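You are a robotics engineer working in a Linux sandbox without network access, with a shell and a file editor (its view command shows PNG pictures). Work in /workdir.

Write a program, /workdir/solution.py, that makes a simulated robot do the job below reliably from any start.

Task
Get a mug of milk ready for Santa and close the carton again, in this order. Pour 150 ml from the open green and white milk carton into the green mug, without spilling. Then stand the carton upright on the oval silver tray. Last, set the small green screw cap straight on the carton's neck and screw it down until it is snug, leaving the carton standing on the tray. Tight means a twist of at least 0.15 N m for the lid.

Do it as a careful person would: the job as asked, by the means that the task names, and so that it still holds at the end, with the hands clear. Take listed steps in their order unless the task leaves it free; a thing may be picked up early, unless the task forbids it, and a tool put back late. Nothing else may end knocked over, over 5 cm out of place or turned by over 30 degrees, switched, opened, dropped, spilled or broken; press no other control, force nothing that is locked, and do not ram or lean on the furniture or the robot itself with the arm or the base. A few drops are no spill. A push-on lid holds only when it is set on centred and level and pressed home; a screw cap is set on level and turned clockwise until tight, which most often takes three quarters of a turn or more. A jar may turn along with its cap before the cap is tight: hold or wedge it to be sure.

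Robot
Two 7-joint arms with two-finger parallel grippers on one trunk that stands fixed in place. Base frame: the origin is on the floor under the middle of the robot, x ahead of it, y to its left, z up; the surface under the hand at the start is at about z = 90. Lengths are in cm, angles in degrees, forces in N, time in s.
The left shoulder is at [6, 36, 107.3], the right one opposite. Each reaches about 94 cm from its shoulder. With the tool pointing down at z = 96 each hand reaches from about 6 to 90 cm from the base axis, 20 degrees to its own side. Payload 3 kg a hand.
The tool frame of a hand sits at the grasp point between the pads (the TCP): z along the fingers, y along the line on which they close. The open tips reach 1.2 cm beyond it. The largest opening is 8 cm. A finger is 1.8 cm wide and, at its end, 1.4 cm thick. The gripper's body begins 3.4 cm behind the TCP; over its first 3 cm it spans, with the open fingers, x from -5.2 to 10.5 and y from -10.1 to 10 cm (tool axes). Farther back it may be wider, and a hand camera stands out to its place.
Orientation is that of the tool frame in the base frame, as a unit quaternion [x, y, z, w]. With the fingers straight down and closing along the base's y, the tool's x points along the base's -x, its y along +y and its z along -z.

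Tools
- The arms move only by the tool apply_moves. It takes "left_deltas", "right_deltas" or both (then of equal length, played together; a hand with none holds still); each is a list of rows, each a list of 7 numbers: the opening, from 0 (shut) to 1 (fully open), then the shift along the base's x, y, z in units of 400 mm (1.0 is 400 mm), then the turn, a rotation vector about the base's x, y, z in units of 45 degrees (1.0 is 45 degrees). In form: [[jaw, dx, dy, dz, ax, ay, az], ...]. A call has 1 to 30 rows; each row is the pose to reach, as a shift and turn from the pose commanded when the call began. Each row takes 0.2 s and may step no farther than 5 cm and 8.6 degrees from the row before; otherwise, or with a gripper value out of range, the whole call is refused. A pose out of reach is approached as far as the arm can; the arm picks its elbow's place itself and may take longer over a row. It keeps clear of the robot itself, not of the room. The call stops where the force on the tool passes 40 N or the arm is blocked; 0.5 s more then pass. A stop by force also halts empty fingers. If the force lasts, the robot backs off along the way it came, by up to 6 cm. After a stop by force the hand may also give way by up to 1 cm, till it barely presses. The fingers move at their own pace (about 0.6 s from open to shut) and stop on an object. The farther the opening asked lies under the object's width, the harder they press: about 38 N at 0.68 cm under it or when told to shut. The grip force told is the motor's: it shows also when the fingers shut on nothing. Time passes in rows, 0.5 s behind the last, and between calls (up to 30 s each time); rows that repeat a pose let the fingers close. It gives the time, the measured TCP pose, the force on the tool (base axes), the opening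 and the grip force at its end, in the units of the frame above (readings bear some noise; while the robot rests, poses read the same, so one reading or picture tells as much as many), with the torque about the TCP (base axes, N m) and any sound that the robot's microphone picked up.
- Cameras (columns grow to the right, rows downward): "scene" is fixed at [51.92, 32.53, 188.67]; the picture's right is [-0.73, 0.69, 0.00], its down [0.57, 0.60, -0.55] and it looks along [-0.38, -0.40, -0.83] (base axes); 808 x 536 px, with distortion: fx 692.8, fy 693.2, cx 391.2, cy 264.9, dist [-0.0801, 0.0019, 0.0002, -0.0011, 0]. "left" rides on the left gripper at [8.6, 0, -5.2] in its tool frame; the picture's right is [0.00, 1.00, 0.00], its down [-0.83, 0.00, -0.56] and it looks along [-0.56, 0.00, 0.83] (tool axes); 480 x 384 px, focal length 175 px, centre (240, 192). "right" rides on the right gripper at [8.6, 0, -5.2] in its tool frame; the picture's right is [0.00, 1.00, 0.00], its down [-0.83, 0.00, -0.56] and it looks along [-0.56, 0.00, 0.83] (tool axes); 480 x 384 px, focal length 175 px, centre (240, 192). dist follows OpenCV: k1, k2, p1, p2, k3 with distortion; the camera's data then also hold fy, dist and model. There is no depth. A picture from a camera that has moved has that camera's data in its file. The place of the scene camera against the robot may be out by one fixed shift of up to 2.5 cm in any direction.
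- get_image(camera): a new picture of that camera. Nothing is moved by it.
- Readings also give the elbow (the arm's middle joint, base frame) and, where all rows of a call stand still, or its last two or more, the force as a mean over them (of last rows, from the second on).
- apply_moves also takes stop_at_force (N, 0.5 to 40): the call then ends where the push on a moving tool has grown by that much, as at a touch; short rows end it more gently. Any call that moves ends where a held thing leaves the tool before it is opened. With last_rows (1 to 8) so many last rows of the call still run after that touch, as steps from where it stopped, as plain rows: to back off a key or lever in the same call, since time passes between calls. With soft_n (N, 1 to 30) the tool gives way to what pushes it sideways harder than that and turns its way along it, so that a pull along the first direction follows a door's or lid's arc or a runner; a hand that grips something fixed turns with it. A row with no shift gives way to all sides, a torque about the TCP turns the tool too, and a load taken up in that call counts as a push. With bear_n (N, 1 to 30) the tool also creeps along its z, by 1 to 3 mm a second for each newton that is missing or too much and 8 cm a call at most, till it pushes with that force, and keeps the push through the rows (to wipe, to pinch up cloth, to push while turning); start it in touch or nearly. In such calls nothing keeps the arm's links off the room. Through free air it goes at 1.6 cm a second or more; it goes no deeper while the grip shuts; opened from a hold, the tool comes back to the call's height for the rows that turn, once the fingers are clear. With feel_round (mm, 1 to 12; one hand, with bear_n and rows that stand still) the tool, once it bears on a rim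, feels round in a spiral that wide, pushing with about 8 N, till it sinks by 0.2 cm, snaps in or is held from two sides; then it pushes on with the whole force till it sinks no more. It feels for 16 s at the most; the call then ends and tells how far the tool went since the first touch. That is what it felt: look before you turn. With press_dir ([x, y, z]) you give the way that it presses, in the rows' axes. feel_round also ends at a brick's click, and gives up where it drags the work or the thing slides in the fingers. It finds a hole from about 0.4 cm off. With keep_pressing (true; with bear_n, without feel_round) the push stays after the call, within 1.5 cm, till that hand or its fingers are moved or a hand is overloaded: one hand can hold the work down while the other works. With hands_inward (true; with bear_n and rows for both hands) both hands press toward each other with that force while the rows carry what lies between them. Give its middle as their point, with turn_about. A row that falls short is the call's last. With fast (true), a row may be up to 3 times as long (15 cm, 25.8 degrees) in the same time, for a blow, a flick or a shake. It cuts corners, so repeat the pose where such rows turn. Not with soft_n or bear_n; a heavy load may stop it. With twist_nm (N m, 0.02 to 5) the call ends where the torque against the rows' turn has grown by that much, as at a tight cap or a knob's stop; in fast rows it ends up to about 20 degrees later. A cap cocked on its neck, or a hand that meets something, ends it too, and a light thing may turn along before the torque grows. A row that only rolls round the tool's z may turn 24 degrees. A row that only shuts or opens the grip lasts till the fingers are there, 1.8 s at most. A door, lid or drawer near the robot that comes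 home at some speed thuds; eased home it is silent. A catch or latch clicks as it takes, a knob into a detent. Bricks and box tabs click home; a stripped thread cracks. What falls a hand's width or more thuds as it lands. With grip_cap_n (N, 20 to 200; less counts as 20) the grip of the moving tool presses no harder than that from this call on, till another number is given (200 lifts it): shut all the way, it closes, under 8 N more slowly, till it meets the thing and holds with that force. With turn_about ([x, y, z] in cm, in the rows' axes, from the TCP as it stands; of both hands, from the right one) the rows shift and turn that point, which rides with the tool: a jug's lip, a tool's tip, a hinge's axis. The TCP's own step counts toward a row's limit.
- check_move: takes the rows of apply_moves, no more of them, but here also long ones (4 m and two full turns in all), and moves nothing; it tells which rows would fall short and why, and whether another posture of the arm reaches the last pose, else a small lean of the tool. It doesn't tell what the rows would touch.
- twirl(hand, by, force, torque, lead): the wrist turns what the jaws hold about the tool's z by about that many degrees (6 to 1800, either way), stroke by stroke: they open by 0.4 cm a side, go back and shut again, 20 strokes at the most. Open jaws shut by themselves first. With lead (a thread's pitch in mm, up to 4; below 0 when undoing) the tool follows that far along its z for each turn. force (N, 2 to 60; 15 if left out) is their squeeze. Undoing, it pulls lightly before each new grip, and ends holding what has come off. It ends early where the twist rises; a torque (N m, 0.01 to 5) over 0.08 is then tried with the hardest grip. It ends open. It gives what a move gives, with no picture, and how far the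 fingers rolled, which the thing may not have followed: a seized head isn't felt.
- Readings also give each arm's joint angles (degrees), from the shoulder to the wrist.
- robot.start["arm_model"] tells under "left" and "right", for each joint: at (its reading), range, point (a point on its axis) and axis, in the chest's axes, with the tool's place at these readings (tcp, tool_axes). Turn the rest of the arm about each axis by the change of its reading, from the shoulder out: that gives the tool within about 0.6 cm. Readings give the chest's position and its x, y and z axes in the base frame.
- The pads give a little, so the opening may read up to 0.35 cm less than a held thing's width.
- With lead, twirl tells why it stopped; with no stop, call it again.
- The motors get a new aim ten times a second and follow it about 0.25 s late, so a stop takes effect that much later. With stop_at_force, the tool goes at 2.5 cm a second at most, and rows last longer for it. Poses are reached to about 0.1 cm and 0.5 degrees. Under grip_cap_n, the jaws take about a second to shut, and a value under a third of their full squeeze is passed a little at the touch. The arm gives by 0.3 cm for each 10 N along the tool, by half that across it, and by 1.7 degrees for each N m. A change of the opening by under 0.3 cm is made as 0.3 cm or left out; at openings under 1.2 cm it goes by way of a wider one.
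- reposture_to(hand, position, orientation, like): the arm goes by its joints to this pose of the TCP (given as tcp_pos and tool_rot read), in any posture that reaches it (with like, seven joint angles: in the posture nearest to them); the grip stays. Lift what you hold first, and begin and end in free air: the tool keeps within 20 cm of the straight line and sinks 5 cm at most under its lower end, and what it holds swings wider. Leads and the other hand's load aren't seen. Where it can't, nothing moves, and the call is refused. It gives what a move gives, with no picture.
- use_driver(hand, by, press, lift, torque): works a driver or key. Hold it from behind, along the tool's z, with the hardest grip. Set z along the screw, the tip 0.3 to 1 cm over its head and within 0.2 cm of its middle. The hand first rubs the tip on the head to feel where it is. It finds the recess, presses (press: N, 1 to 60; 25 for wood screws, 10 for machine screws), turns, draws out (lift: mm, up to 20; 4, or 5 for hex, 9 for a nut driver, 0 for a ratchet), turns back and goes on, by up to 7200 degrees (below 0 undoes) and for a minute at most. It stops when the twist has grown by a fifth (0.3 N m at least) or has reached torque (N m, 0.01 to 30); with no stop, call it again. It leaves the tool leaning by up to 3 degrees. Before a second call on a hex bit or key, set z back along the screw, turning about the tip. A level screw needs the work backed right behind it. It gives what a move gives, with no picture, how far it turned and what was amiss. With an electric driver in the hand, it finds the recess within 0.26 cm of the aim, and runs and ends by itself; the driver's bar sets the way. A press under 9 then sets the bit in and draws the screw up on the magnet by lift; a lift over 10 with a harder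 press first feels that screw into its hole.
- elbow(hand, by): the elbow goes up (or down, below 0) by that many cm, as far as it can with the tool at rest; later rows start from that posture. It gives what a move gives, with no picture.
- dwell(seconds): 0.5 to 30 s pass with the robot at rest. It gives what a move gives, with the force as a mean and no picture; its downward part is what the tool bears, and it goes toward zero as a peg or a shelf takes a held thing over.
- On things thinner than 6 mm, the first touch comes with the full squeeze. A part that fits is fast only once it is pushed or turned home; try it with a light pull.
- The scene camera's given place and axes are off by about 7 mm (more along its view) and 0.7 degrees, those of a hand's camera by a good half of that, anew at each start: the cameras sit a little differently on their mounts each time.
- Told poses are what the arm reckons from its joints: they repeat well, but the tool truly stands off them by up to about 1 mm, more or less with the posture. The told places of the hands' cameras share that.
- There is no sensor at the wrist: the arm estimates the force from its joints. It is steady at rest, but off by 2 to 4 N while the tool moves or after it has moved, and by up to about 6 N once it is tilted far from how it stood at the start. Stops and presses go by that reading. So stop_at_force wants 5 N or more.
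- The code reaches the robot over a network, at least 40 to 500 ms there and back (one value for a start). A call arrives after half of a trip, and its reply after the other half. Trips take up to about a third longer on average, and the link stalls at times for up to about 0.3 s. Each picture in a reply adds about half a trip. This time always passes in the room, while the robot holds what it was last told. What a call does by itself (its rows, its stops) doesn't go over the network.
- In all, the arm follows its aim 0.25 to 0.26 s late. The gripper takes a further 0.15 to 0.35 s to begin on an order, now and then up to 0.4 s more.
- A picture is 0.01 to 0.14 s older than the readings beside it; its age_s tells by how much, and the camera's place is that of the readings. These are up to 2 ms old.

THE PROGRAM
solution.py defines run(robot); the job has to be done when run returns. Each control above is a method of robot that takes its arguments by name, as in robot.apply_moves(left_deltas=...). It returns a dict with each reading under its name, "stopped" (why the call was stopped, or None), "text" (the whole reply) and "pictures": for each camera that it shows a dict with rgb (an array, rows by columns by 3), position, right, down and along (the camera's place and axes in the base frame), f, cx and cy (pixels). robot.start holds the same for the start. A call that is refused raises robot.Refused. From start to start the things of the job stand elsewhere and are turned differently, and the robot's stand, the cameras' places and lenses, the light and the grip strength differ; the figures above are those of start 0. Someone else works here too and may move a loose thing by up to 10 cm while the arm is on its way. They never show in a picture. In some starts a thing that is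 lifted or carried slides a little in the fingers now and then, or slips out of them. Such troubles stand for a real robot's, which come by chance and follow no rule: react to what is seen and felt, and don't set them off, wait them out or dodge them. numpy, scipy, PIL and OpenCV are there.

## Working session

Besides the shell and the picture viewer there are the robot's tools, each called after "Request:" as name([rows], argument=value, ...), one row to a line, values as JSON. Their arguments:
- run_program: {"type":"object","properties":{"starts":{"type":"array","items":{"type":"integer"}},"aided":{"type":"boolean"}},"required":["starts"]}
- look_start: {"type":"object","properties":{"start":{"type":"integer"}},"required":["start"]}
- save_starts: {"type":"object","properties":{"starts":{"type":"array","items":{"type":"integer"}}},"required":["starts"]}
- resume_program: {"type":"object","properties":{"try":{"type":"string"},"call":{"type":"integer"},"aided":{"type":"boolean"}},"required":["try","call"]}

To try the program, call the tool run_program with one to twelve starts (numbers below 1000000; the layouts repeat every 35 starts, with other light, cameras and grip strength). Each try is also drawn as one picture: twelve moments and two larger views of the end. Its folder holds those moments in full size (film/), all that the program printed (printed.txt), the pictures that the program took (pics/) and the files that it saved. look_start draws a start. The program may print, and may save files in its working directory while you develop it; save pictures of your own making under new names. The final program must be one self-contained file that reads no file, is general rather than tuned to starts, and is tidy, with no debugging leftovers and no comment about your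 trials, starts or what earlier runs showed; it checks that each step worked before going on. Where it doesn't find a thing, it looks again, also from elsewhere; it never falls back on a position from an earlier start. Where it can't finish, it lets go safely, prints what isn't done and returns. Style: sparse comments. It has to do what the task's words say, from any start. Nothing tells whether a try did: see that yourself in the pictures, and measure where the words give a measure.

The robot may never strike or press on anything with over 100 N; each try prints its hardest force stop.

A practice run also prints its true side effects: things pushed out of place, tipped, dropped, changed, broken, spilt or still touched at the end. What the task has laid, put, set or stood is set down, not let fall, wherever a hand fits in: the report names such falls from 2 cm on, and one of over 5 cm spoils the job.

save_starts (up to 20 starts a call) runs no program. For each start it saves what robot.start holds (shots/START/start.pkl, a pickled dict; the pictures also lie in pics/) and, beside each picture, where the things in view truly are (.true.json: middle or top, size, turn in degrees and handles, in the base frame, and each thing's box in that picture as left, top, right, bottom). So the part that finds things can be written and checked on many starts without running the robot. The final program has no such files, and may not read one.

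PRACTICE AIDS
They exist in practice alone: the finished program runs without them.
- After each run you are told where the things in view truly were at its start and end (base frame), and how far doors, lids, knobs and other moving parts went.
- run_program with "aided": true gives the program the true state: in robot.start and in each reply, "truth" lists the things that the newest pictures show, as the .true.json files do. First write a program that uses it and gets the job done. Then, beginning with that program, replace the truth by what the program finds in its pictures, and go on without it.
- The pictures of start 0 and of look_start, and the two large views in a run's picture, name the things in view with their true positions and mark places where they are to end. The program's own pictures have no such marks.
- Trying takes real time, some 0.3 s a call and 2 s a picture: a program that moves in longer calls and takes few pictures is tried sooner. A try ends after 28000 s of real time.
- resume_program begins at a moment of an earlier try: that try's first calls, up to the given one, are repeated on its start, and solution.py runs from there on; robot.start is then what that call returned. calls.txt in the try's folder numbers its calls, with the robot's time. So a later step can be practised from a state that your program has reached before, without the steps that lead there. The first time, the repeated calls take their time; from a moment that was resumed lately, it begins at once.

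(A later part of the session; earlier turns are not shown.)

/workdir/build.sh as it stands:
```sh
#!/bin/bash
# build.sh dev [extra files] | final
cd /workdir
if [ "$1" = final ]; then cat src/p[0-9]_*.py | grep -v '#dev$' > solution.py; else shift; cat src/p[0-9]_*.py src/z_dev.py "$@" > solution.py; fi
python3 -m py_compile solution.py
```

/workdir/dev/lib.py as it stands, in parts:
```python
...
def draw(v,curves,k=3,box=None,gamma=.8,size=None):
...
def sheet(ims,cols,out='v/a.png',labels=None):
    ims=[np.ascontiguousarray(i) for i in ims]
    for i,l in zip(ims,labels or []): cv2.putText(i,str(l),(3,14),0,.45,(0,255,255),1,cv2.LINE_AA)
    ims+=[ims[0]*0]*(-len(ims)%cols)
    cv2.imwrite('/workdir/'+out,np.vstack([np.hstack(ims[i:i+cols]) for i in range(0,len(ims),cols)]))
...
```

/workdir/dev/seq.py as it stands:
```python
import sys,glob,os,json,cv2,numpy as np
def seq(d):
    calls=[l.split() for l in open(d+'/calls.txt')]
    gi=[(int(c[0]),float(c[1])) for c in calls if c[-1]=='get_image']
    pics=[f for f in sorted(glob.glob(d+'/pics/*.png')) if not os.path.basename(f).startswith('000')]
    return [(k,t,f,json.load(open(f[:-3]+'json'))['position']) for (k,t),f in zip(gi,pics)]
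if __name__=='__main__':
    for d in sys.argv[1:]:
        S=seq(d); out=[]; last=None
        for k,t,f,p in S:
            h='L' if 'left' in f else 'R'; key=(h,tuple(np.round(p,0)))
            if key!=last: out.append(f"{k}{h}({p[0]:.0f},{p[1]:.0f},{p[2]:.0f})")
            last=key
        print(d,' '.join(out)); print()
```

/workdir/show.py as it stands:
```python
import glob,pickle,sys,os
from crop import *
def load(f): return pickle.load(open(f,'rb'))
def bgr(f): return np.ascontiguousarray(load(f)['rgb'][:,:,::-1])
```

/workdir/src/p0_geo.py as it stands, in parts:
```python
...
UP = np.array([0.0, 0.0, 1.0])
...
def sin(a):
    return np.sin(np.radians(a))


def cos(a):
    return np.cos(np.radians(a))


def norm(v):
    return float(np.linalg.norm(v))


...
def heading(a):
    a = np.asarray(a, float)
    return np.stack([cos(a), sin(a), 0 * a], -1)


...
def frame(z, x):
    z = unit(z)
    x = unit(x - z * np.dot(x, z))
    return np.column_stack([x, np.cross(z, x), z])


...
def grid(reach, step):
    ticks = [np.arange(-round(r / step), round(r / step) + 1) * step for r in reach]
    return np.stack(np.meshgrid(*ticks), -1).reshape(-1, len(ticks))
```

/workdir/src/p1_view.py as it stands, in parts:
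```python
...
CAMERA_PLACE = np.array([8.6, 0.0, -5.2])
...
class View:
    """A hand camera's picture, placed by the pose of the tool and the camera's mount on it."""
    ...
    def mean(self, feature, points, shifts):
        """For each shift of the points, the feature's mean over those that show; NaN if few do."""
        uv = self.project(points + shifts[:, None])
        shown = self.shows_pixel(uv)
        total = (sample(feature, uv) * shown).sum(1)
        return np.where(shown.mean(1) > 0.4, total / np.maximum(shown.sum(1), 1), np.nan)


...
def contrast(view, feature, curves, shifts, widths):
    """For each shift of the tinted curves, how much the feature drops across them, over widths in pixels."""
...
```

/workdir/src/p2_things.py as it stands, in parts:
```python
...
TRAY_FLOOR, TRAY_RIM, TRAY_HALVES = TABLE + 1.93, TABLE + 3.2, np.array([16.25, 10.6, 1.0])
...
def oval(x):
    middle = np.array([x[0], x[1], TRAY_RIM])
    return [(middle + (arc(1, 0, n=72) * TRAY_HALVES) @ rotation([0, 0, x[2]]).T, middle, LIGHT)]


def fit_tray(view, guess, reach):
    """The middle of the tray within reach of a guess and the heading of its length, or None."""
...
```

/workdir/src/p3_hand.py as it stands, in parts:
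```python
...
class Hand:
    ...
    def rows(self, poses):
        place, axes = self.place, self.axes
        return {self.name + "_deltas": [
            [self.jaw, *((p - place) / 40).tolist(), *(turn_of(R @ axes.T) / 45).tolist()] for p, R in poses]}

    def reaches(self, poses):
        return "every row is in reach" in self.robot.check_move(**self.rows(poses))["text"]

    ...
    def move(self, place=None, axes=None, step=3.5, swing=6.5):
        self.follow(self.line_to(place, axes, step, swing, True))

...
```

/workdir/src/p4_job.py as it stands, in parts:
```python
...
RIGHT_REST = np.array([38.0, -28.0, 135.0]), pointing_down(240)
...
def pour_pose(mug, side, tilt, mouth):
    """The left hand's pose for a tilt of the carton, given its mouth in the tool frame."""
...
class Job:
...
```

View /workdir/runs/068_start1059/film.png

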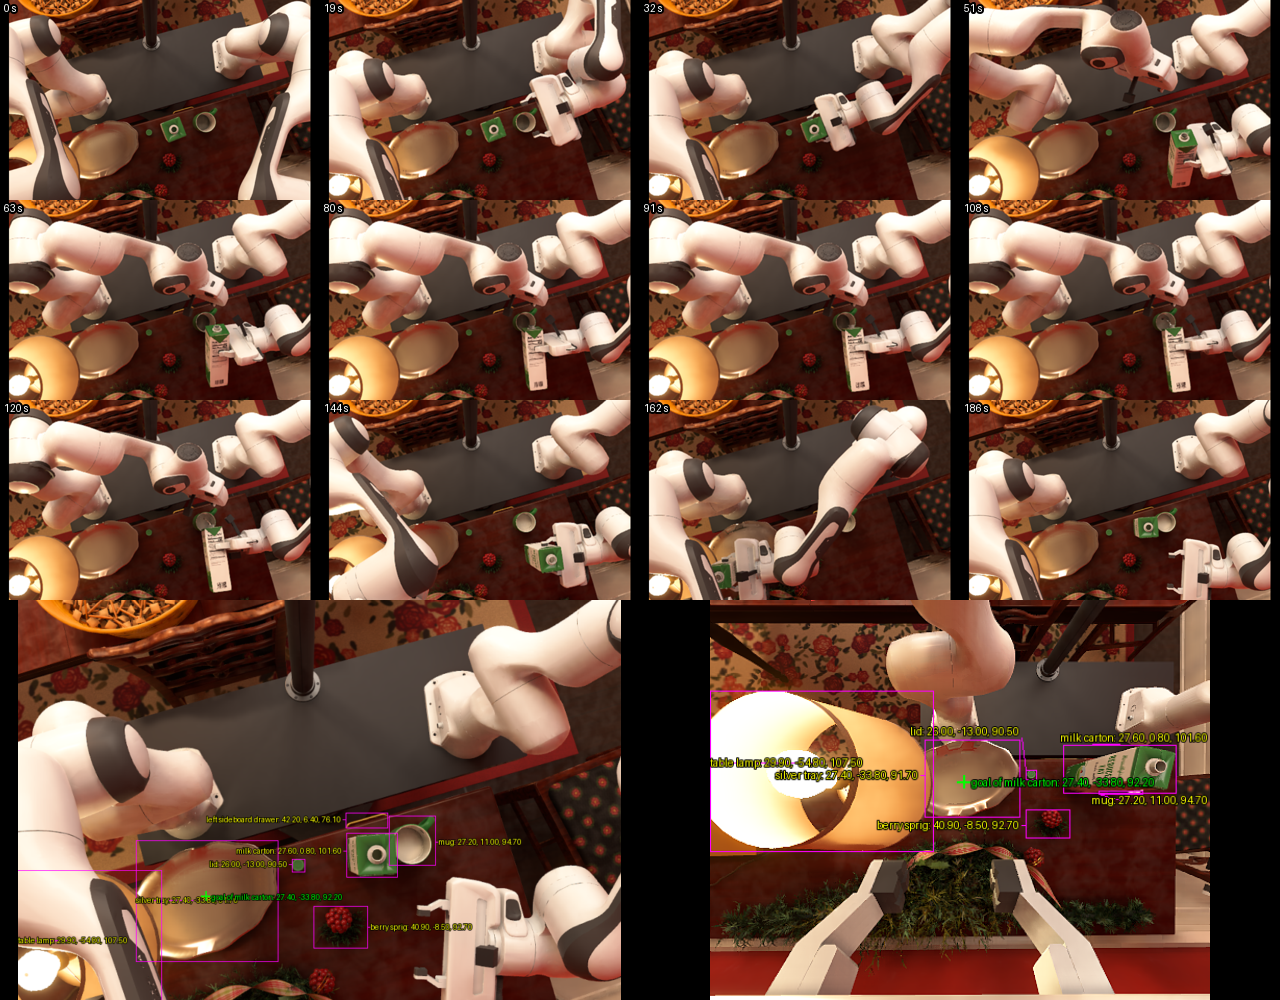

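```bash
cd /workdir && mv dev/seq.py dev/picseq.py && python3 dev/picseq.py runs/068_start1059 runs/068_start1056 runs/068_start1067 | cut -c1-2600; tail -28 runs/068_start1059/calls.txt | tr '\n' ';'
```

```text
runs/068_start1059 3R(33,-35,146) 6L(31,2,145) 8L(28,10,131) 12L(26,11,129) 14L(26,8,120) 16L(26,8,114) 20L(26,2,117) 22L(26,2,127) 25L(41,14,127) 30R(18,-3,126) 32R(23,3,111) 46L(30,16,108) 48R(23,3,111) 49L(30,16,107) 51R(23,3,111) 58L(30,16,105) 60R(23,3,111) 67L(30,16,105) 69R(23,3,111) 121R(33,-35,146) 123L(32,-30,127) 124R(33,-35,146) 126L(32,-22,127) 128R(33,-35,146) 130L(33,-29,127) 131R(33,-35,146) 134L(28,2,127)

runs/068_start1056 3R(33,-35,146) 6L(31,2,145) 8L(35,22,131) 11L(28,8,132) 13L(28,8,122) 21L(27,12,130) 24L(39,25,129) 26L(38,22,120) 28L(38,22,114) 32L(37,16,117) 34L(37,16,127) 37L(48,24,127) 42R(22,12,126) 44R(28,17,111) 50R(29,8,136) 54L(41,25,127) 66L(40,26,127) 72L(41,24,127) 78L(40,27,127) 84L(41,23,127) 90L(40,27,128) 96L(41,23,128) 102L(40,28,129) 108L(41,22,129) 114L(40,29,129) 120L(41,21,129) 126L(40,30,129) 132L(40,21,130) 138L(39,30,130) 144L(40,20,130) 150L(39,31,130) 155L(37,15,131) 163R(33,-35,146) 166L(31,2,145) 168L(27,24,131) 172L(37,26,129) 174L(36,23,120) 176L(36,22,114) 180L(36,16,117) 188L(36,16,127) 191L(40,25,127) 197L(40,24,127) 203L(40,26,127) 209L(40,24,127) 215L(40,26,127) 221L(40,23,127) 227L(40,27,127) 233L(40,23,128) 239L(40,28,128) 245L(40,22,128) 251L(40,29,128) 257L(40,21,128) 263L(39,29,129) 269L(40,21,129) 275L(39,30,129) 281L(40,20,129) 287L(39,31,130) 293L(40,19,130) 299L(38,31,130) 304L(36,15,130) 311R(33,-35,146) 314L(31,2,145) 316L(27,24,131) 320L(37,26,129) 322L(36,23,120) 324L(36,22,114) 328L(36,17,117) 330L(36,17,127) 333L(40,25,127) 345L(40,26,127) 351L(40,24,127) 357L(40,26,127) 363L(40,23,127) 369L(40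,27,127) 375L(40,23,127) 381L(40,28,127) 387L(40,22,127) 393L(40,29,128) 399L(40,21,128) 405L(39,30,129) 411L(40,21,129) 417L(39,30,129) 423L(40,20,130) 429L(39,31,131) 435L(40,19,131) 441L(38,31,132) 446L(36,15,133) 453R(33,-35,146) 456L(31,2,145) 458L(27,24,131) 462L(38,26,129) 464L(38,23,120) 466L(38,22,114) 470L(37,17,117) 472L(37,17,127) 475L(40,25,127) 481L(40,24,127) 487L(40,26,127) 493L(40,24,127) 499L(40,27,129) 505L(41,23,129) 511L(40,27,129) 517L(41,23,129) 523L(40,28,129) 529L(40,22,129) 535L(40,29,129) 541L(40,21,129) 547L(39,29,129) 553L(40,21,129) 559L(39,30,129) 565L(40,20,129) 571L(39,31,129) 577L(40,19,129) 583L(38,31,130) 589L(40,19,130) 595L(38,32,131) 600L(37,15,131) 607R(33,-35,146) 610L(31,2,145) 612L(27,24,131) 616L(37,27,129) 618L(36,23,120) 620L(37,23,114) 624L(36,17,117) 632L(36,17,127) 634L(37,17,127)

runs/068_start1067 3R(33,-35,146) 5L(31,2,145) 7L(37,18,131) 9L(30,3,132) 11L(30,3,122) 19L(27,-1,130) 22L(40,11,129) 24L(39,8,120) 26L(39,7,114) 30L(37,2,117) 38L(37,2,127) 41L(50,20,127) 46R(25,6,126) 48R(31,12,111) 62L(40,24,108) 64R(31,12,111) 65L(40,24,107) 67R(31,12,111) 74L(40,24,105) 76R(31,12,111) 83L(39,24,105) 85R(31,12,111) 94L(39,24,105) 96R(31,12,111) 150R(33,-35,146) 152L(36,-18,128) 153R(33,-35,146) 155L(33,-36,128) 162R(31,-20,138) 164R(26,-28,131) 167R(26,-28,111) 171R(26,-28,102) 175R(26,-28,99) 177R(26,-28,102) 179R(26,-28,131) 185R(31,-20,138) 187R(26,-28,131) 190R(26,-28,111) 194R(26,-28,102) 198R(26,-28,99) 200R(26,-28,102) 202R(26,-28,131) 208R(31,-20,138) 210R(24,-26,131) 213R(25,-26,111) 217R(25,-26,102) 221R(25,-26,99) 223R(25,-26,102) 225R(25,-26,131) 231R(31,-20,138) 233R(24,-27,131) 236R(24,-26,111) 240R(24,-26,102) 244R(24,-26,99) 246R(25,-26,102) 248R(25,-26,131) 250R(25,-40,131) 252L(36,-20,124) 254L(35,-27,122)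 256L(34,-30,116) 260L(33,-35,116) 263R(25,-40,125) 265L(33,-35,116) 266R(25,-40,124) 268L(33,-35,116) 269R(25,-40,124) 271L(33,-35,116) 272R(25,-40,124) 274L(33,-35,116) 275R(25,-40,124) 277L(33,-35,116) 278R(25,-40,124) 286L(33,-35,116)

113 125.2 s apply_moves;114 129.1 s dwell;115 129.5 s get_image;116 134.1 s apply_moves;117 136.3 s apply_moves;118 140.2 s apply_moves;119 144.4 s apply_moves;120 147.9 s apply_moves;121 148.2 s get_image;122 153.6 s apply_moves;123 153.9 s get_image;124 154.6 s get_image;125 156.7 s apply_moves;126 157.1 s get_image;127 158.3 s apply_moves;128 158.6 s get_image;129 161.2 s apply_moves;130 161.6 s get_image;131 162.1 s get_image;132 164.2 s apply_moves;133 168.4 s apply_moves;134 168.8 s get_image;135 174.1 s apply_moves;136 177.4 s apply_moves;137 179.5 s apply_moves;138 181.8 s apply_moves;139 184.2 s apply_moves;140 186.2 s apply_moves;
```

```bash
cd /workdir && cat > dev/fin.py <<'E'
from lib import *
import json
from picseq import seq
def jview(f):
    J=json.load(open(f[:-3]+'json')); rgb=cv2.imread(f)[:,:,::-1].copy()
    v=View(dict(rgb=rgb,f=J['f'],cx=J['cx'],cy=J['cy']),np.zeros(3),np.eye(3),np.zeros(6))
    v.origin=np.array(J['position']); v.axes=np.column_stack([J['right'],J['down'],J['along']]); v.picture=dict(rgb=rgb)
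    v.clear[325:]=0
    return v
E
cat > dev/w1.py <<'E'
from fin import *
ims=[];lab=[]
for k,t,f,p in seq('/workdir/runs/068_start1059'):
    if k in (3,121,124,128):
        v=jview(f); r=fit_tray(v,v.origin,20); print(k,r)
        ims.append(draw(v,oval([*r[0][:2],r[1]]) if r else [],box=(200,192,200),size=600,gamma=1)); lab.append(k)
sheet(ims,2,labels=lab)
E
cd dev && python3 w1.py
```

```text
3 (array([ 30.035, -54.439,  93.2  ]), np.float64(167.10555783091738))
121 (array([ 30.019, -54.395,  93.2  ]), np.float64(167.1437704518621))
124 (array([ 39.953, -29.668,  93.2  ]), np.float64(60.198152407093154))
128 (array([ 29.88, -54.34,  93.2 ]), np.float64(168.19008168926624))
```

View /workdir/v/a.png

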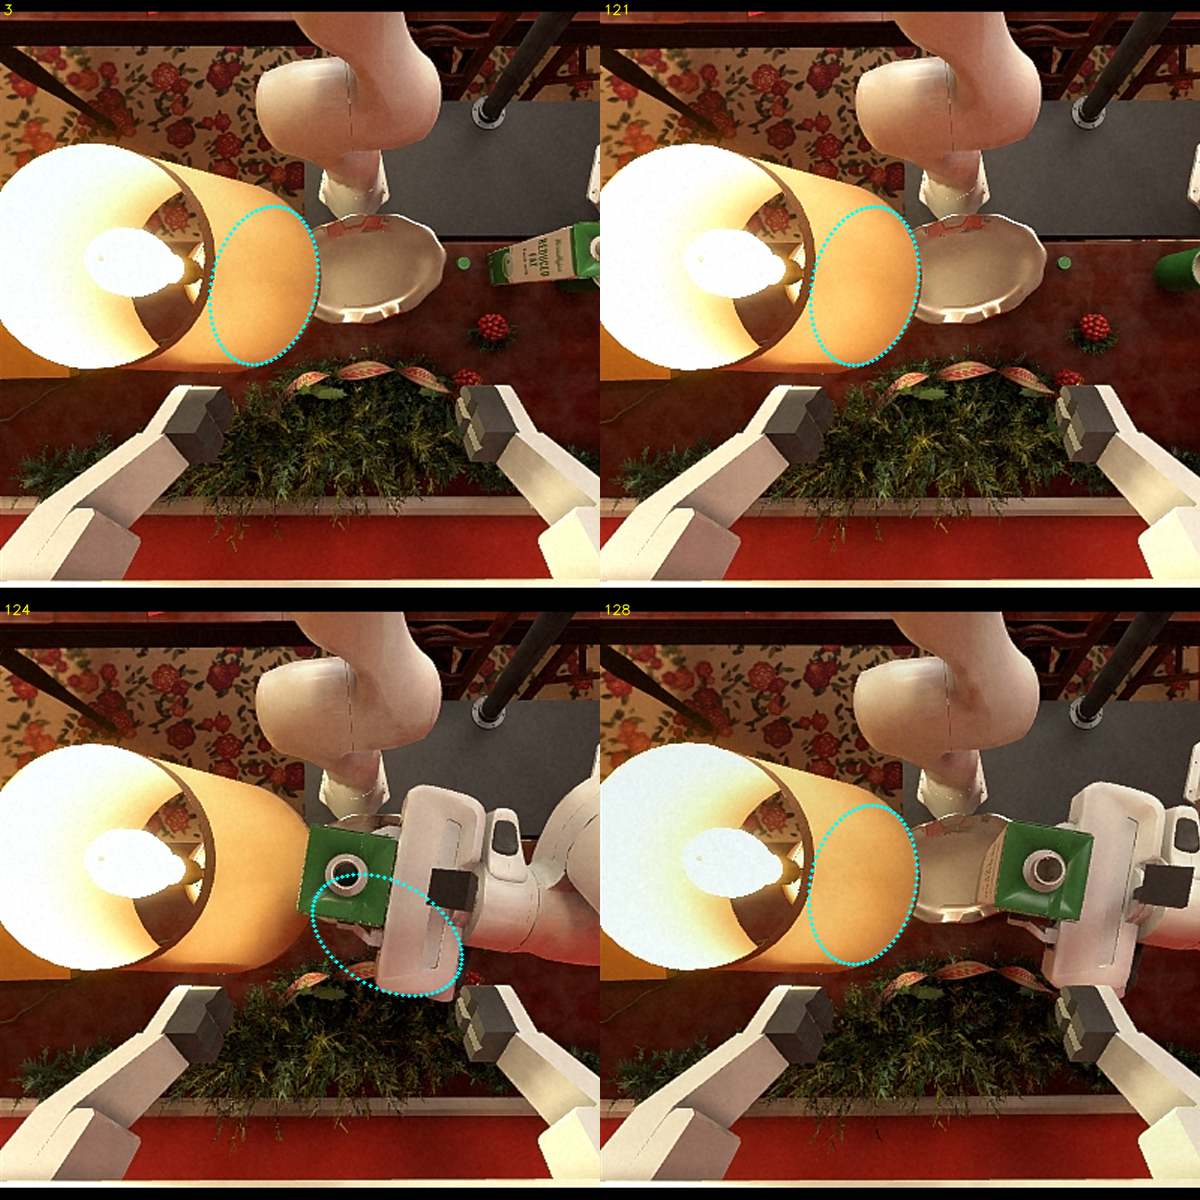

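```bash
cd /workdir && cp -r src src_bak_068 && cat src/z_dev.py && cat src/x_res.py src/x_which.py src/x_nopour.py && grep -n "#dev" src/p*.py | cut -c1-170 && sed -n 48,68p runs/068_start1056/calls.txt | tr '\n' ';'
```

```text
import pickle, sys, traceback
np.set_printoptions(precision=2, suppress=True, linewidth=220)
_log = []; _job = []; _n = [0]; _views = []
def _fmt(a):
    if isinstance(a, (float, np.floating)): return f'{a:.2f}'
    if isinstance(a, (tuple, list)): return '(' + ' '.join(map(_fmt, a)) + ')'
    return str(a)
def log(*a):
    open('log.txt', 'a').write(f"{_job[0].readings['time']:.1f} " + ' '.join(map(_fmt, a)) + '\n')
_init = Job.__init__
def _init2(self, robot): _job.append(self); _init(self, robot)
Job.__init__ = _init2
_look = Hand.look
def _look2(self):
    v = _look(self); _n[0] += 1
    names = [f.name for f in traceback.extract_stack()[:-1] if f.name != 'g']
    tag = '.'.join(names[-2:])
    P = dict(v.picture); P['png'] = cv2.imencode('.png', P.pop('rgb'), [cv2.IMWRITE_PNG_COMPRESSION, 1])[1]
    P['state'] = {k: x for k, x in self.readings.items() if k not in ('pictures', 'truth', 'text', 'arm_model')}
    P['truth'] = dict(_T); P['hand'] = self.name; P['mount'] = self.mount; j = _job[0]
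    P['job'] = {k: (tuple(x) if isinstance(x, tuple) else x) for k, x in vars(j).items() if k not in ('robot', 'readings', 'left', 'right', 'gauge')}; P['gauge'] = dict(vars(j.gauge), wall=None)
    pickle.dump(P, open(f'im_{_n[0]:03d}_{tag}.pkl', 'wb'))
    return v
Hand.look = _look2
def _traced(name):
    f = getattr(Job, name)
    def g(self, *a, **k):
        try:
            r = f(self, *a, **k)
        except Trouble as e:
            if not hasattr(e, 'told'): e.told = 1; log('TROUBLE', name, repr(e), [x.lineno for x in traceback.extract_tb(e.__traceback__) if x.name != 'g'], self.left.place, self.right.place, self.left.opening, self.right.opening)
            raise
        if name == 'see_carton' and not r: log('UNSEEN', _n[0], fit_carton.q)
        if name in ('turn_carton', 'take_carton', 'await_milk', 'pick_cap', 'steady_carton', 'seat_cap', 'tighten_cap', 'stand_on_tray'): log('done', name, _n[0], self.tilt)
        return r
    setattr(Job, name, g)
for _k, _f in list(vars(Job).items()):
    if callable(_f) and not _k.startswith('_'): _traced(_k)
_T = {}
class _Spy:
    def __init__(s, r): s.r = r; s.start = r.start; s.Refused = r.Refused
    def __getattr__(s, k):
        def f(**a):
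            r = getattr(s.r, k)(**a)
            for t in r.get('truth') or []:
                n = t['name']; j = _job[0]
                if n in ('milk carton', 'mug', 'silver tray', 'lid'):
                    free = not (n == 'milk carton' and j.held) and not (n == 'lid' and j.held_cap is not None)
                    if n in _T and free and norm(np.array(t['centre']) - _T[n]['centre']) > .6: log('TRUTH', n, t['centre'], t['yaw'], t['tilt'])
                    _T[n] = t
            if r.get('stopped') and 'grown' not in r['stopped'] and k != 'twirl': log('STOP', r['stopped'][:110])
            return r
        return f
_run = run
def run(robot): _run(_Spy(robot))
def resumed(robot, run_dir, n):
    import glob
    fs = sorted(glob.glob(f'/workdir/runs/{run_dir}/im_*.pkl'))[:n]
    Ps = [pickle.load(open(f, 'rb')) for f in fs]
    j = Job.__new__(Job); _job.append(j)
    j.robot, j.readings = robot, dict(Ps[-1]['state']); j.readings.update(robot.start)
    for name in ('left', 'right'):
        h = Hand.__new__(Hand); h.robot, h.readings, h.name = robot, j.readings, name
        h.open_pictures = [0] * 3; h.mount = [P['mount'] for P in Ps if P['hand'] == name][-1]
        h.jaw = 1.0 if h.opening > 7.9 else 0.0
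        setattr(j, name, h)
    vars(j).update(Ps[-1]['job']); j.carton = Fit(*j.carton); j.gauge = Gauge(); vars(j.gauge).update(Ps[-1].get('gauge', {}))
    return j
def run(robot):
    robot = _Spy(robot)
    j = resumed(robot, RUN, N); j.cap_home = (np.array([31, -23, 90.]), cap_grasp(210)[1]); j.held_cap = None
    j.right.jaw = 1.0
    try:
        j.close_carton(); print('Done')
    except Trouble as e:
        print('Stopped', e); j.let_go()
RUN, N = '041_start17', 31
def _quick(self):
    for t in (60, 70): self.tilt_to(t); self.look_into_mug()
Job.fill_mug = _quick
src/p1_view.py:38:        self.picture = picture  #dev
src/p2_things.py:46:    fit_carton.q = fit.contrast, fit.support  #dev
src/p2_things.py:103:        fit_mug.q = score, support, shown, outside  #dev
src/p2_things.py:113:    find_handle.q = score.max()  #dev
src/p2_things.py:129:    fit_tray.q = score, support, shown  #dev
src/p2_things.py:155:    lying_cap.q = (fit.contrast, fit.support, len(fits), sorted([f.contrast + f.support for f in fits] + [0])[-2]) if fit else None  #dev
src/p2_things.py:162:    shows_hollow.q = np.ptp(np.quantile(sample(view.red, view.project(face)), (0.08, 0.92)))  #dev
src/p2_things.py:170:    cap_sag.q = fit.contrast, fit.support  #dev
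src/p2_things.py:189:    neck_from_side.q = support, *((x - top) @ axes)  #dev
src/p2_things.py:197:    cap_from_side.q = cap.contrast, cap.support  #dev
src/p2_things.py:198:    cap_from_side.fit = cap  #dev
src/p2_things.py:215:    cap_on_neck.q = score  #dev
src/p2_things.py:224:    cap_from_above.q = neck.contrast, neck.support, cap.contrast, cap.support  #dev
src/p2_things.py:225:    cap_from_above.fits = cap, neck  #dev
src/p2_things.py:269:        self.q3 = contrast(view, view.pale, rim_of(self.mug), np.zeros((1, 3)), (1.5, 3))[0]  #dev
src/p2_things.py:274:        self.q2 = np.sum(gain - np.median(gain) > 0.25)  #dev
src/p2_things.py:283:        self.q = score.max()  #dev
src/p4_job.py:127:        if not fit or norm(self.held[0] - mouth) > .3: log('SLID' if fit else 'HELD UNSEEN', self.held[0], self.held[1][:, 2], self.tilt)  #dev
src/p4_job.py:274:                log('side', side, shift, self.mug, self.handle)  #dev
src/p4_job.py:276:            log('right cannot', side)  #dev
src/p4_job.py:341:            log('wait', self.tilt, self.gauge.q2, volume, self.gauge.q, self.gauge.q3)  #dev
src/p4_job.py:361:            log('flow', self.tilt, volumes[-1], volume, rate, self.gauge.q, self.gauge.q3)  #dev
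src/p4_job.py:380:            log('rest', self.tilt, self.poured, self.gauge.q)  #dev
src/p4_job.py:421:        log('tray', tray and tray[0] - before, fit_tray.q)  #dev
src/p4_job.py:433:                log('stood', gap)  #dev
src/p4_job.py:491:        log('hollow', shows_hollow.q)  #dev
src/p4_job.py:504:        log('sag0', seat, cap_sag.q)  #dev
src/p4_job.py:508:            log('sag', sag, cap_sag.q, self.right.place[2] - _T['lid']['centre'][2] if 'lid' in _T else None, self.right.opening)  #dev
src/p4_job.py:522:        log('cap', self.cap, [round(float(self.room_for(t)), 1) for t in range(165, 271, 15)])  #dev
src/p4_job.py:527:            log('blocked', turn)  #dev
src/p4_job.py:586:            log('line', sideways, across, gap, roll, cap_from_side.q)  #dev
src/p4_job.py:600:                log('neck', neck_from_side.q)  #dev
src/p4_job.py:606:                log('height', (self.cap_foot()[2] - self.carton.place[2], 0))  #dev
src/p4_job.py:613:        log('height', seen, cap_on_neck.q)  #dev
src/p4_job.py:624:            log('twirl', stopped, self.readings['fingers rolled'], self.right.place - self.carton.place)  #dev
src/p4_job.py:659:            self.left.look()  #dev
src/p4_job.py:660:            log('handover', self.left.opening, self.right.opening, self.readings['left_contact_force'], self.readings['right_contact_force'])  #dev
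48 91.9 s check_move;49 95.5 s apply_moves;50 95.9 s get_image;51 99.7 s apply_moves;52 100.0 s check_move;53 101.9 s apply_moves;54 102.4 s get_image;55 106.9 s apply_moves;56 107.3 s check_move;57 111.6 s apply_moves;58 111.9 s check_move;59 113.0 s apply_moves;60 113.4 s get_image;61 118.0 s apply_moves;62 118.4 s check_move;63 122.7 s apply_moves;64 123.1 s check_move;65 124.8 s apply_moves;66 125.2 s get_image;67 129.7 s apply_moves;68 130.1 s check_move;
```

View /workdir/runs/068_start1056/film.png

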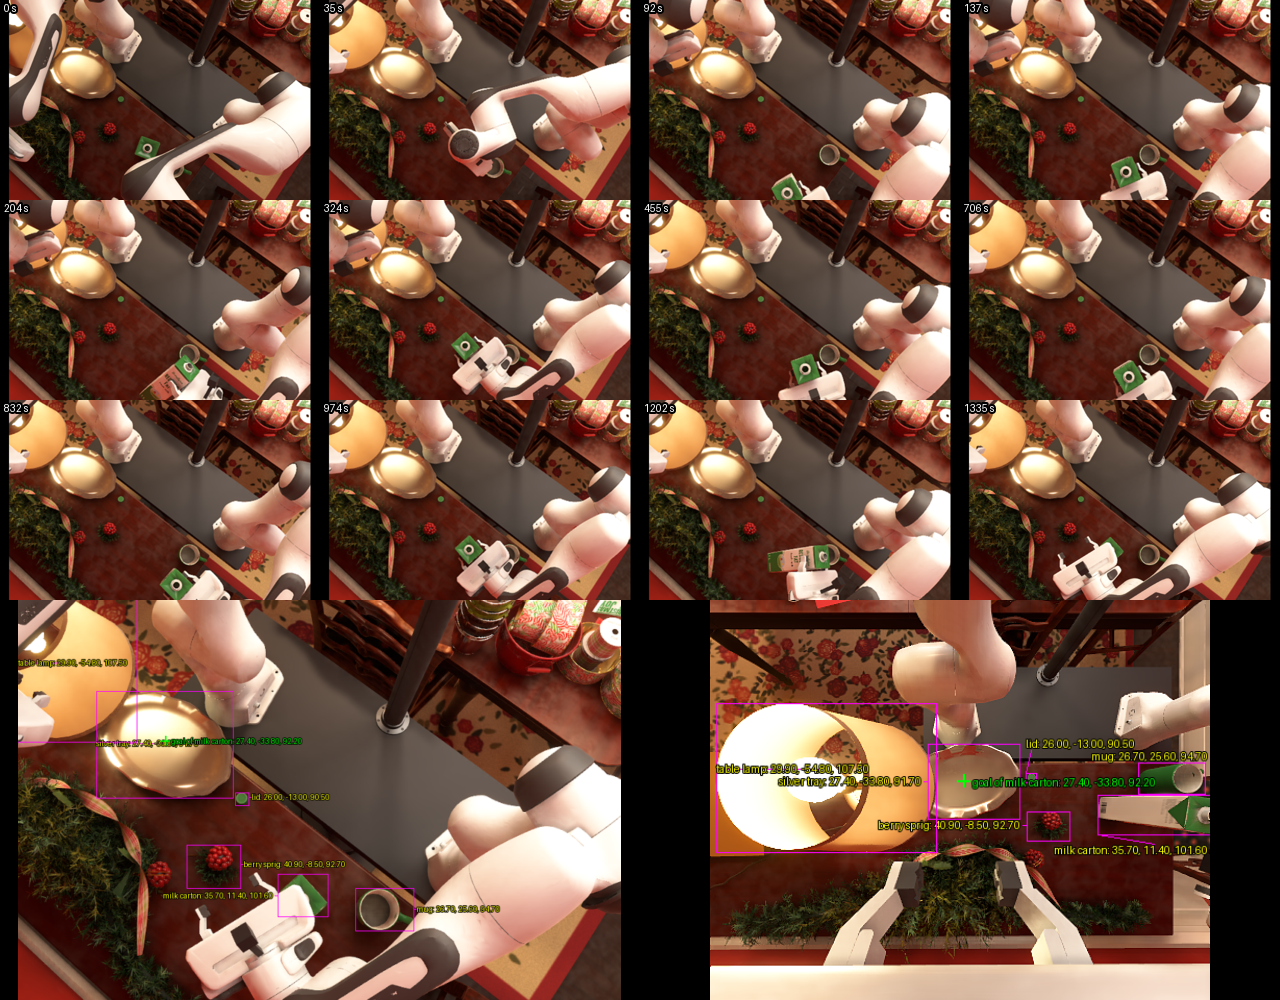

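```bash
cd /workdir && cat > src/x_probe.py <<'E'
def wp(mug, side, turn, mirror):
    gaze, across = heading(side + turn), heading(side + turn - 90 * mirror)
    axes = frame(gaze * sin(25) - UP * cos(25) + 0.25 * across, across)
    place = mug - 8.5 * gaze + 11 * UP - axes @ CAMERA_PLACE
    return (place - 8 * gaze + 15 * UP, axes), (place, axes)
def run(robot):
    rd = dict(robot.start)
    h = Hand.__new__(Hand); h.robot, h.readings, h.name, h.jaw = robot, rd, 'right', 1.0
    print(rd['left_tcp_pos'], rd['left_elbow'], rd['right_tcp_pos'], rd['right_elbow'])
    mug = np.array([27.3, 23.8, 99.5])
    for turn, mirror in ((150, 1), (165, 1), (180, 1), (195, 1), (150, -1), (135, -1), (120, -1)):
        poses = [RIGHT_REST, *wp(mug, -113.8, turn, mirror)]
        print(turn, mirror, poses[-1][0], robot.check_move(**h.rows(poses))['text'][:420])
E
./build.sh dev src/x_probe.py
```

```text
(no output)
```

Request:
resume_program(try="068_start1056", call=55)

```text
start 1056: the program ran to its end; ended at 110 s after 7 calls; force stops 0; side effects: milk tipped; milk is still touched; picture: runs/069_start1056/film.png
truly, at the start (base frame, cm): milk carton middle [35.6, 10.3, 101.6], turned 108.0 degrees; mug middle [34.1, 23.7, 94.7], turned 108.0 degrees; silver tray middle [27.4, -33.8, 91.7], turned -80.0 degrees; fir garland middle [58.2, -40.2, 103.3], turned -90.0 degrees; berry sprig middle [40.9, -8.5, 92.7], turned -80.0 degrees
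truly, at the end (base frame, cm): milk carton middle [39.1, 19.6, 113.7], turned 66.0 degrees; mug middle [26.7, 25.6, 94.7], turned 109.0 degrees; silver tray middle [27.4, -33.8, 91.7], turned -80.0 degrees; berry sprig middle [40.9, -8.5, 92.7], turned -80.0 degrees; table lamp middle [29.9, -54.8, 107.5], turned -90.0 degrees; lid middle [26.0, -13.0, 90.5], turned -90.0 degrees
[36.9, 21.21, 116.36] [4.4, 38.61, 139.79] [37.97, -27.97, 134.96] [-4.29, -39.71, 138.08]
150 1 [ 18.69  26.27 104.04] right hand would fall short: row 3 (row 3: the arm would meet the other arm; short by 10.2 cm and 0.0 degrees; no clear posture reaches the last pose from here; it does with the tool turned by [3.0, 15.0, 2.0] degrees about the base axes)
165 1 [ 18.34  23.96 104.04] right hand would fall short: row 3 (row 3: the arm would meet the other arm; short by 5.4 cm and 0.0 degrees; no clear posture reaches the last pose from here; it does with the tool turned by [-1.0, 15.0, 2.0] degrees about the base axes)
180 1 [ 18.61  21.64 104.04] every row is in reach
195 1 [ 19.46  19.46 104.04] every row is in reach
150 -1 [ 27.06  14.84 104.04] every row is in reach
135 -1 [ 24.75  15.21 104.04] every row is in reach
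120 -1 [ 22.61  16.17 104.04] right hand would fall short: row 2, 3 (row 2: the arm would meet the robot's body; short by 2.9 cm and 8.0 degrees; another posture of the arm reaches the last pose)
```

```bash
cd /workdir && cat > src/x_probe.py <<'E'
def wp(mug, side, turn, mirror=1):
    gaze, across = heading(side + turn), heading(side + turn - 90 * mirror)
    axes = frame(gaze * sin(25) - UP * cos(25) + 0.25 * across, across)
    place = mug - 8.5 * gaze + 11 * UP - axes @ CAMERA_PLACE
    return (place - 8 * gaze + 15 * UP, axes), (place, axes)
def run(robot):
    j = Job.__new__(Job); _job.append(j)
    j.robot, j.readings = robot, dict(robot.start)
    for name in ('left', 'right'):
        h = Hand.__new__(Hand); h.robot, h.readings, h.name = robot, j.readings, name
        h.jaw = 1.0 if h.opening > 7.9 else 0.0
        setattr(j, name, h)
    mouth = np.array([7.8, 0, .6]); j.held = (mouth, np.eye(3))
    for x, y in [(23, 29), (27, 29), (33, 29), (40, 29), (47, 26), (47, 12), (46, 0), (42, -10), (33, -10), (24, -10), (22, 0), (22, 12), (22, 18), (22, 24), (27, 24)]:
        mug = np.array([x, y, 99.5]); easiest = np.clip(-90 - y, -115, -88)
        ok = [s for s in range(-36, 37, 12) if j.left.reaches([pour_pose(mug, easiest + s, t, mouth) for t in (0, 40, 70, 90, 105)])]
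        out = []
        for s in [s for s in (0, -24, 24) if s in ok] or ok[:2]:
            try:
                j.left.move(*pour_pose(mug, easiest + s, 30, mouth), step=3, swing=5)
                j.left.move(*pour_pose(mug, easiest + s, 45, mouth), step=3, swing=5)
            except Trouble as e:
                out.append(f'{s}: {e}'); continue
            out.append(f'{s}:' + ','.join(str(t) for t in (150, 165, 180, 195, 210) if j.right.reaches([RIGHT_REST, *wp(mug, easiest + s, t)])))
            j.left.move(*pour_pose(mug, easiest + s, 30, mouth), step=3, swing=5)
        print(x, y, ok, ' | '.join(out))
E
./build.sh dev src/x_probe.py
```

```text
(no output)
```

Request:
resume_program(try="068_start1056", call=55)

```text
start 1056: the program ran to its end; ended at 518 s after 443 calls; force stops 0; side effects: milk is still touched; picture: runs/070_start1056/film.png
truly, at the start (base frame, cm): milk carton middle [35.6, 10.3, 101.6], turned 108.0 degrees; mug middle [34.1, 23.7, 94.7], turned 108.0 degrees; silver tray middle [27.4, -33.8, 91.7], turned -80.0 degrees; fir garland middle [58.2, -40.2, 103.3], turned -90.0 degrees; berry sprig middle [40.9, -8.5, 92.7], turned -80.0 degrees
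truly, at the end (base frame, cm): milk carton middle [42.7, 25.3, 109.1], turned 95.0 degrees; mug middle [26.7, 25.6, 94.7], turned 109.0 degrees; silver tray middle [27.4, -33.8, 91.7], turned -80.0 degrees; table lamp middle [29.9, -54.8, 107.5], turned -90.0 degrees; berry sprig middle [40.9, -8.5, 92.7], turned -80.0 degrees
23 29 [-36, -24, -12, 0, 12, 24, 36] 0:210 | -24: | 24:195,210
27 29 [-36, -24, -12, 0, 12, 24, 36] 0:195,210 | -24: | 24:180,195,210
33 29 [-36, -24, -12, 0, 12, 24, 36] 0:165,180,195,210 | -24:210 | 24:150,165,180,195,210
40 29 [-36, -24, -12, 0, 12, 24, 36] 0:180,195,210 | -24:210 | 24:150,165,180,195,210
47 26 [-36, -24, -12, 0, 12, 24, 36] 0:165,180,195,210 | -24:210 | 24:150,165,180,195,210
47 12 [-36, -24, -12, 0, 12, 24, 36] 0:150,165,180,195,210 | -24:165,180,195,210 | 24:150,165,180,195,210
46 0 [-36, -24, -12, 0, 12, 24, 36] 0:150,165,180,195,210 | -24:150,165,180,195,210 | 24:150,165,180,195,210
42 -10 [-36, -24, -12, 0, 12, 24] 0:150,165,180,195,210 | -24:150,165,180,195,210 | 24:150,165,180,195,210
33 -10 [-36, -24, -12, 0, 12, 24] 0:150,195,210 | -24:150,165 | 24:165,180,195,210
24 -10 [-36, -24, -12, 0, 12] 0: | -24:150,165
22 0 [-36, -24, -12, 0, 12, 24] 0:150,165,180,195,210 | -24:150,165,180,195,210 | 24:150,165,180,195,210
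22 12 [-36, -24, -12, 0, 12, 24] 0:150,165,180,195,210 | -24:150,165,180,195,210 | 24: the left hand did not get where it should: out of reach
22 18 [-36, -24, -12, 0, 12] 0:150,165,180,195,210 | -24:150,165,180,195,210
22 24 [-36, -24, -12, 0, 12, 24] 0:180,195,210 | -24:195,210 | 24:165,180,195,210
27 24 [-36, -24, -12, 0, 12, 24, 36] 0:150,165,180,195,210 | -24:180,195,210 | 24:150,165,180,195,210
```

```bash
cd /workdir && ls runs/*/im_*.pkl | sed 's/.*im_[0-9]*_//' | sort | uniq -c | sort -rn | grep -i "tray\|find_cap" ; ls -d runs/*/pics | wc -l; ls shots | sort -n | tr '\n' ' '; cat shots/9/*right*.true.json 2>/dev/null | head -c 600; ls shots/9 shots/9/pics; sed -n 116,132p src/p2_things.py
```

```text
    214 fetch_cap.find_cap.pkl
    149 run.stand_on_tray.pkl
    143 stand_on_tray.find_tray.pkl
    142 fetch_carton.find_tray.pkl
     16 tray.pkl
     16 before_tray.pkl
      6 stand_on_tray.see_held_carton.pkl
      4 fetch_cap.stand_on_tray.pkl
      2 g.find_tray.pkl
      2 close_carton.find_cap.pkl
      1 run.find_cap.pkl
243
0 1 2 3 4 5 6 7 8 9 10 11 12 13 14 15 16 17 18 19 20 21 22 23 24 25 26 27 28 29 30 31 32 33 34 shots/9:
pics
start.pkl

shots/9/pics:
000_left.json
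000_left.png
000_left.true.json
000_right.json
000_right.png
000_right.true.json
000_scene.json
000_scene.png
000_scene.true.json

def oval(x):
    middle = np.array([x[0], x[1], TRAY_RIM])
    return [(middle + (arc(1, 0, n=72) * TRAY_HALVES) @ rotation([0, 0, x[2]]).T, middle, LIGHT)]


def fit_tray(view, guess, reach):
    """The middle of the tray within reach of a guess and the heading of its length, or None."""
    shifts = grid((reach, reach, 0), 0.7)
    tried = [(*best(contrast(view, view.pale, oval([*guess[:2], turn]), shifts, (3,)), shifts)[0], turn)
             for turn in range(0, 180, 10)]
    score, shift, turn = max(tried, key=lambda t: t[0])
    x, support, shown = fit_edges([view], oval, [*(guess + shift)[:2], turn], (1, 1, 6), (4, 3, 3))
    fit_tray.q = score, support, shown  #dev
    return (np.array([x[0], x[1], TRAY_RIM]), x[2]) if score > 0.28 and support > 0.3 and shown > 0.6 else None
```

```bash
cd /workdir && cat > dev/w2.py <<'E'
from fin import *
T={}
for n in range(35):
    for f in glob.glob(f'/workdir/shots/{n}/pics/*.true.json'):
        J=json.load(open(f)); J=J if isinstance(J,list) else J.get('things',J)
        for t in J:
            if t['name']=='silver tray': T[n]=np.array(t['centre'])
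print(len(T))
D=[]
for d in sorted(glob.glob('/workdir/runs/0[3-6]*_start*')):
    n=int(d.split('start')[1]); seen=set()
    if n%35 not in T: continue
    for f in sorted(glob.glob(d+'/pics/*right.json')):
        J=json.load(open(f)); p=np.array(J['position'])
        if p[2]>136 and J['along'][2]<-.99 and p[1]<-15: D.append(dict(f=f[:-4]+'png',n=n,eye=p,truth=T[n%35]))
print(len(D),len({x['n'] for x in D}))
import collections
print(collections.Counter(tuple(np.round(x['eye']/2)*2) for x in D).most_common(12))
pickle.dump(D,open('trays.pkl','wb'))
E
cd dev && python3 w2.py; nproc
```

```text
35
735 102
[((np.float64(30.0), np.float64(-20.0), np.float64(138.0)), 155), ((np.float64(32.0), np.float64(-36.0), np.float64(146.0)), 149), ((np.float64(32.0), np.float64(-34.0), np.float64(146.0)), 130), ((np.float64(34.0), np.float64(-34.0), np.float64(146.0)), 110), ((np.float64(34.0), np.float64(-36.0), np.float64(146.0)), 107), ((np.float64(32.0), np.float64(-20.0), np.float64(138.0)), 72), ((np.float64(38.0), np.float64(-36.0), np.float64(140.0)), 8), ((np.float64(24.0), np.float64(-40.0), np.float64(140.0)), 3), ((np.float64(30.0), np.float64(-20.0), np.float64(136.0)), 1)]
2
```

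```bash
cd /workdir && cat > dev/w3.py <<'E'
from fin import *
from multiprocessing import Pool
D=pickle.load(open('trays.pkl','rb'))
seen=set(); S=[]
for x in D:
    k=(x['n'],round(x['eye'][1]/8))
    if (k,0) not in seen: seen.add((k,0)); S.append(x)
    elif (k,1) not in seen and x['f'].split('/')[3]==[s for s in S if (s['n'],round(s['eye'][1]/8))==k][0]['f'].split('/')[3]: seen.add((k,1)); S.append(x)
def work(x):
    cv2.setNumThreads(1)
    v=jview(x['f']); shifts=grid((22,22,0),.7); out={}
    L=np.log(v.image+12)
    feats={'pale':v.pale,'chroma':2*(L[...,1]-L[...,0])}
    guess=np.array([33,-35,0.])
    sc={k:np.array([contrast(v,f,oval([*guess[:2],turn]),shifts,(3,)) for turn in range(0,180,10)]) for k,f in feats.items()}
    sc['sum']=(sc['pale']+sc['chroma'])/2
    near=np.linalg.norm((guess+shifts-x['truth'])[:,:2],axis=1)
    for k,s in sc.items():
        m=s.max(0); out[k]=(m[near<2.5].max(),m[near>5].max(),m[near>14].max())
    return out
if __name__=='__main__':
    print(len(S))
    with Pool(2) as p: R=p.map(work,S)
    pickle.dump((S,R),open('w3.pkl','wb'))
    for high in (True,False):
      for k in R[0]:
        a=np.array([r[k] for r,s in zip(R,S) if (s['eye'][2]>142)==high])
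        print(high,k,len(a),'true',np.quantile(a[:,0],(0,.05,.5)),'false',np.quantile(a[:,1],(.5,.95,1)),'far',np.quantile(a[:,2],(.5,.95,1)),'margin',np.quantile(a[:,0]-a[:,1],(0,.02,.05,.5)))
E
cd dev && time python3 w3.py
```

```text
313
True pale 196 true [0.452 0.476 0.546] false [0.395 0.426 0.503] far [0.312 0.421 0.503] margin [-0.034  0.047  0.066  0.144]
True chroma 196 true [0.246 0.277 0.344] false [0.391 0.425 0.467] far [0.387 0.425 0.467] margin [-0.159 -0.138 -0.118 -0.048]
True sum 196 true [0.35  0.371 0.437] false [0.38  0.407 0.417] far [0.302 0.405 0.417] margin [-0.044 -0.036 -0.022  0.05 ]
False pale 117 true [0.475 0.487 0.599] false [0.43  0.485 0.543] far [0.402 0.45  0.485] margin [0.048 0.087 0.107 0.174]
False chroma 117 true [0.4   0.428 0.475] false [0.444 0.544 0.583] far [0.369 0.427 0.482] margin [-0.051 -0.027 -0.021  0.056]
False sum 117 true [0.446 0.459 0.497] false [0.374 0.423 0.462] far [0.307 0.353 0.41 ] margin [0.078 0.084 0.095 0.139]
real	1m51.088s
user	2m47.952s
sys	0m47.633s
```

```bash
cd /workdir && cat > dev/w4.py <<'E'
from fin import *
from multiprocessing import Pool
S,_=pickle.load(open('w3.pkl','rb'))
def work(x):
    cv2.setNumThreads(1)
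    v=jview(x['f']); shifts=grid((22,22,0),.7); out={}
    guess=np.array([33,-35,0.]); mid=np.array([33,-35,TRAY_RIM])
    r,g,b=np.moveaxis(v.image,-1,0)
    wood=np.clip((np.log((r+12)/(g+12))-.45)/.25,0,1)
    P,O,I=[],[],[]
    for turn in range(0,180,10):
        o=oval([33,-35,turn]); pts=o[0][0][::2]-mid
        P.append(contrast(v,v.pale,o,shifts,(3,)))
        O.append(np.nan_to_num(v.mean(wood,mid+1.2*pts,shifts)))
        I.append(np.nan_to_num(v.mean(wood,mid+.6*pts[::2],shifts),nan=1))
    P,O,I=map(np.array,(P,O,I))
    near=np.linalg.norm((guess+shifts-x['truth'])[:,:2],axis=1)
    k=np.unravel_index(np.where(near<2.5,P,-1).argmax(),P.shape); out['at']=(P[k],O[k],I[k])
    k=np.unravel_index(np.where(near>14,P,-1).argmax(),P.shape); out['atfar']=(P[k],O[k],I[k])
    for k,s in {'p':P,'p*o':P*O,'p*min':P*np.minimum(O/.45,1),'p+.5(o-i)':P+.5*(O-I)}.items():
        m=s.max(0); out[k]=(m[near<2.5].max(),m[near>5].max(),m[near>14].max())
    return out
if __name__=='__main__':
    with Pool(2) as p: R=p.map(work,S)
    pickle.dump((S,R),open('w4.pkl','wb'))
    for high in (True,False):
      for k in R[0]:
        a=np.array([r[k] for r,s in zip(R,S) if (s['eye'][2]>142)==high])
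        if k[:2]=='at': print(high,k,np.quantile(a,(0,.05,.5,.95,1),axis=0).T.round(2).tolist()); continue
        print(high,k,len(a),'true',np.quantile(a[:,0],(0,.05,.5)),'false',np.quantile(a[:,1],(.5,.95,1)),'far',np.quantile(a[:,2],(.5,.95,1)),'margin',np.quantile(a[:,0]-a[:,1],(0,.02,.05,.5)),'farmargin',np.quantile(a[:,0]-a[:,2],(0,.05)))
E
cd dev && time python3 w4.py
```

```text
True at [[0.45, 0.48, 0.55, 0.69, 0.72], [0.2, 0.25, 0.32, 0.48, 0.57], [0.0, 0.0, 0.0, 0.07, 0.28]]
True atfar [[0.26, 0.28, 0.31, 0.42, 0.5], [0.1, 0.15, 0.31, 0.6, 0.66], [0.0, 0.0, 0.23, 0.66, 0.9]]
True p 196 true [0.452 0.476 0.546] false [0.395 0.426 0.503] far [0.312 0.421 0.503] margin [-0.034  0.047  0.066  0.144] farmargin [-0.034  0.069]
True p*o 196 true [0.12  0.141 0.172] false [0.166 0.205 0.233] far [0.154 0.186 0.224] margin [-0.03  -0.017 -0.014  0.016] farmargin [-0.03  -0.014]
True p*min 196 true [0.266 0.314 0.381] false [0.35  0.409 0.426] far [0.283 0.339 0.379] margin [-0.039 -0.02  -0.009  0.049] farmargin [-0.038  0.014]
True p+.5(o-i) 196 true [0.604 0.627 0.689] false [0.564 0.6   0.654] far [0.455 0.58  0.654] margin [-0.042  0.036  0.064  0.131] farmargin [-0.042  0.067]
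False at [[0.48, 0.49, 0.6, 0.75, 0.78], [0.27, 0.33, 0.42, 0.55, 0.61], [0.0, 0.0, 0.0, 0.0, 0.08]]
False atfar [[0.31, 0.33, 0.4, 0.45, 0.48], [0.1, 0.15, 0.23, 0.41, 0.55], [0.0, 0.04, 0.18, 0.26, 0.37]]
False p 117 true [0.475 0.487 0.599] false [0.43  0.485 0.543] far [0.402 0.45  0.485] margin [0.048 0.087 0.107 0.174] farmargin [0.048 0.129]
False p*o 117 true [0.171 0.183 0.261] false [0.179 0.235 0.274] far [0.174 0.234 0.274] margin [-0.03  -0.001  0.022  0.084] farmargin [-0.03   0.024]
False p*min 117 true [0.381 0.407 0.564] false [0.355 0.45  0.464] far [0.305 0.356 0.411] margin [-0.008  0.052  0.072  0.216] farmargin [-0.008  0.104]
False p+.5(o-i) 117 true [0.658 0.677 0.812] false [0.596 0.68  0.71 ] far [0.506 0.582 0.647] margin [0.02  0.096 0.122 0.219] farmargin [0.02  0.144]
real	1m31.561s
user	2m21.386s
sys	0m38.542s
```

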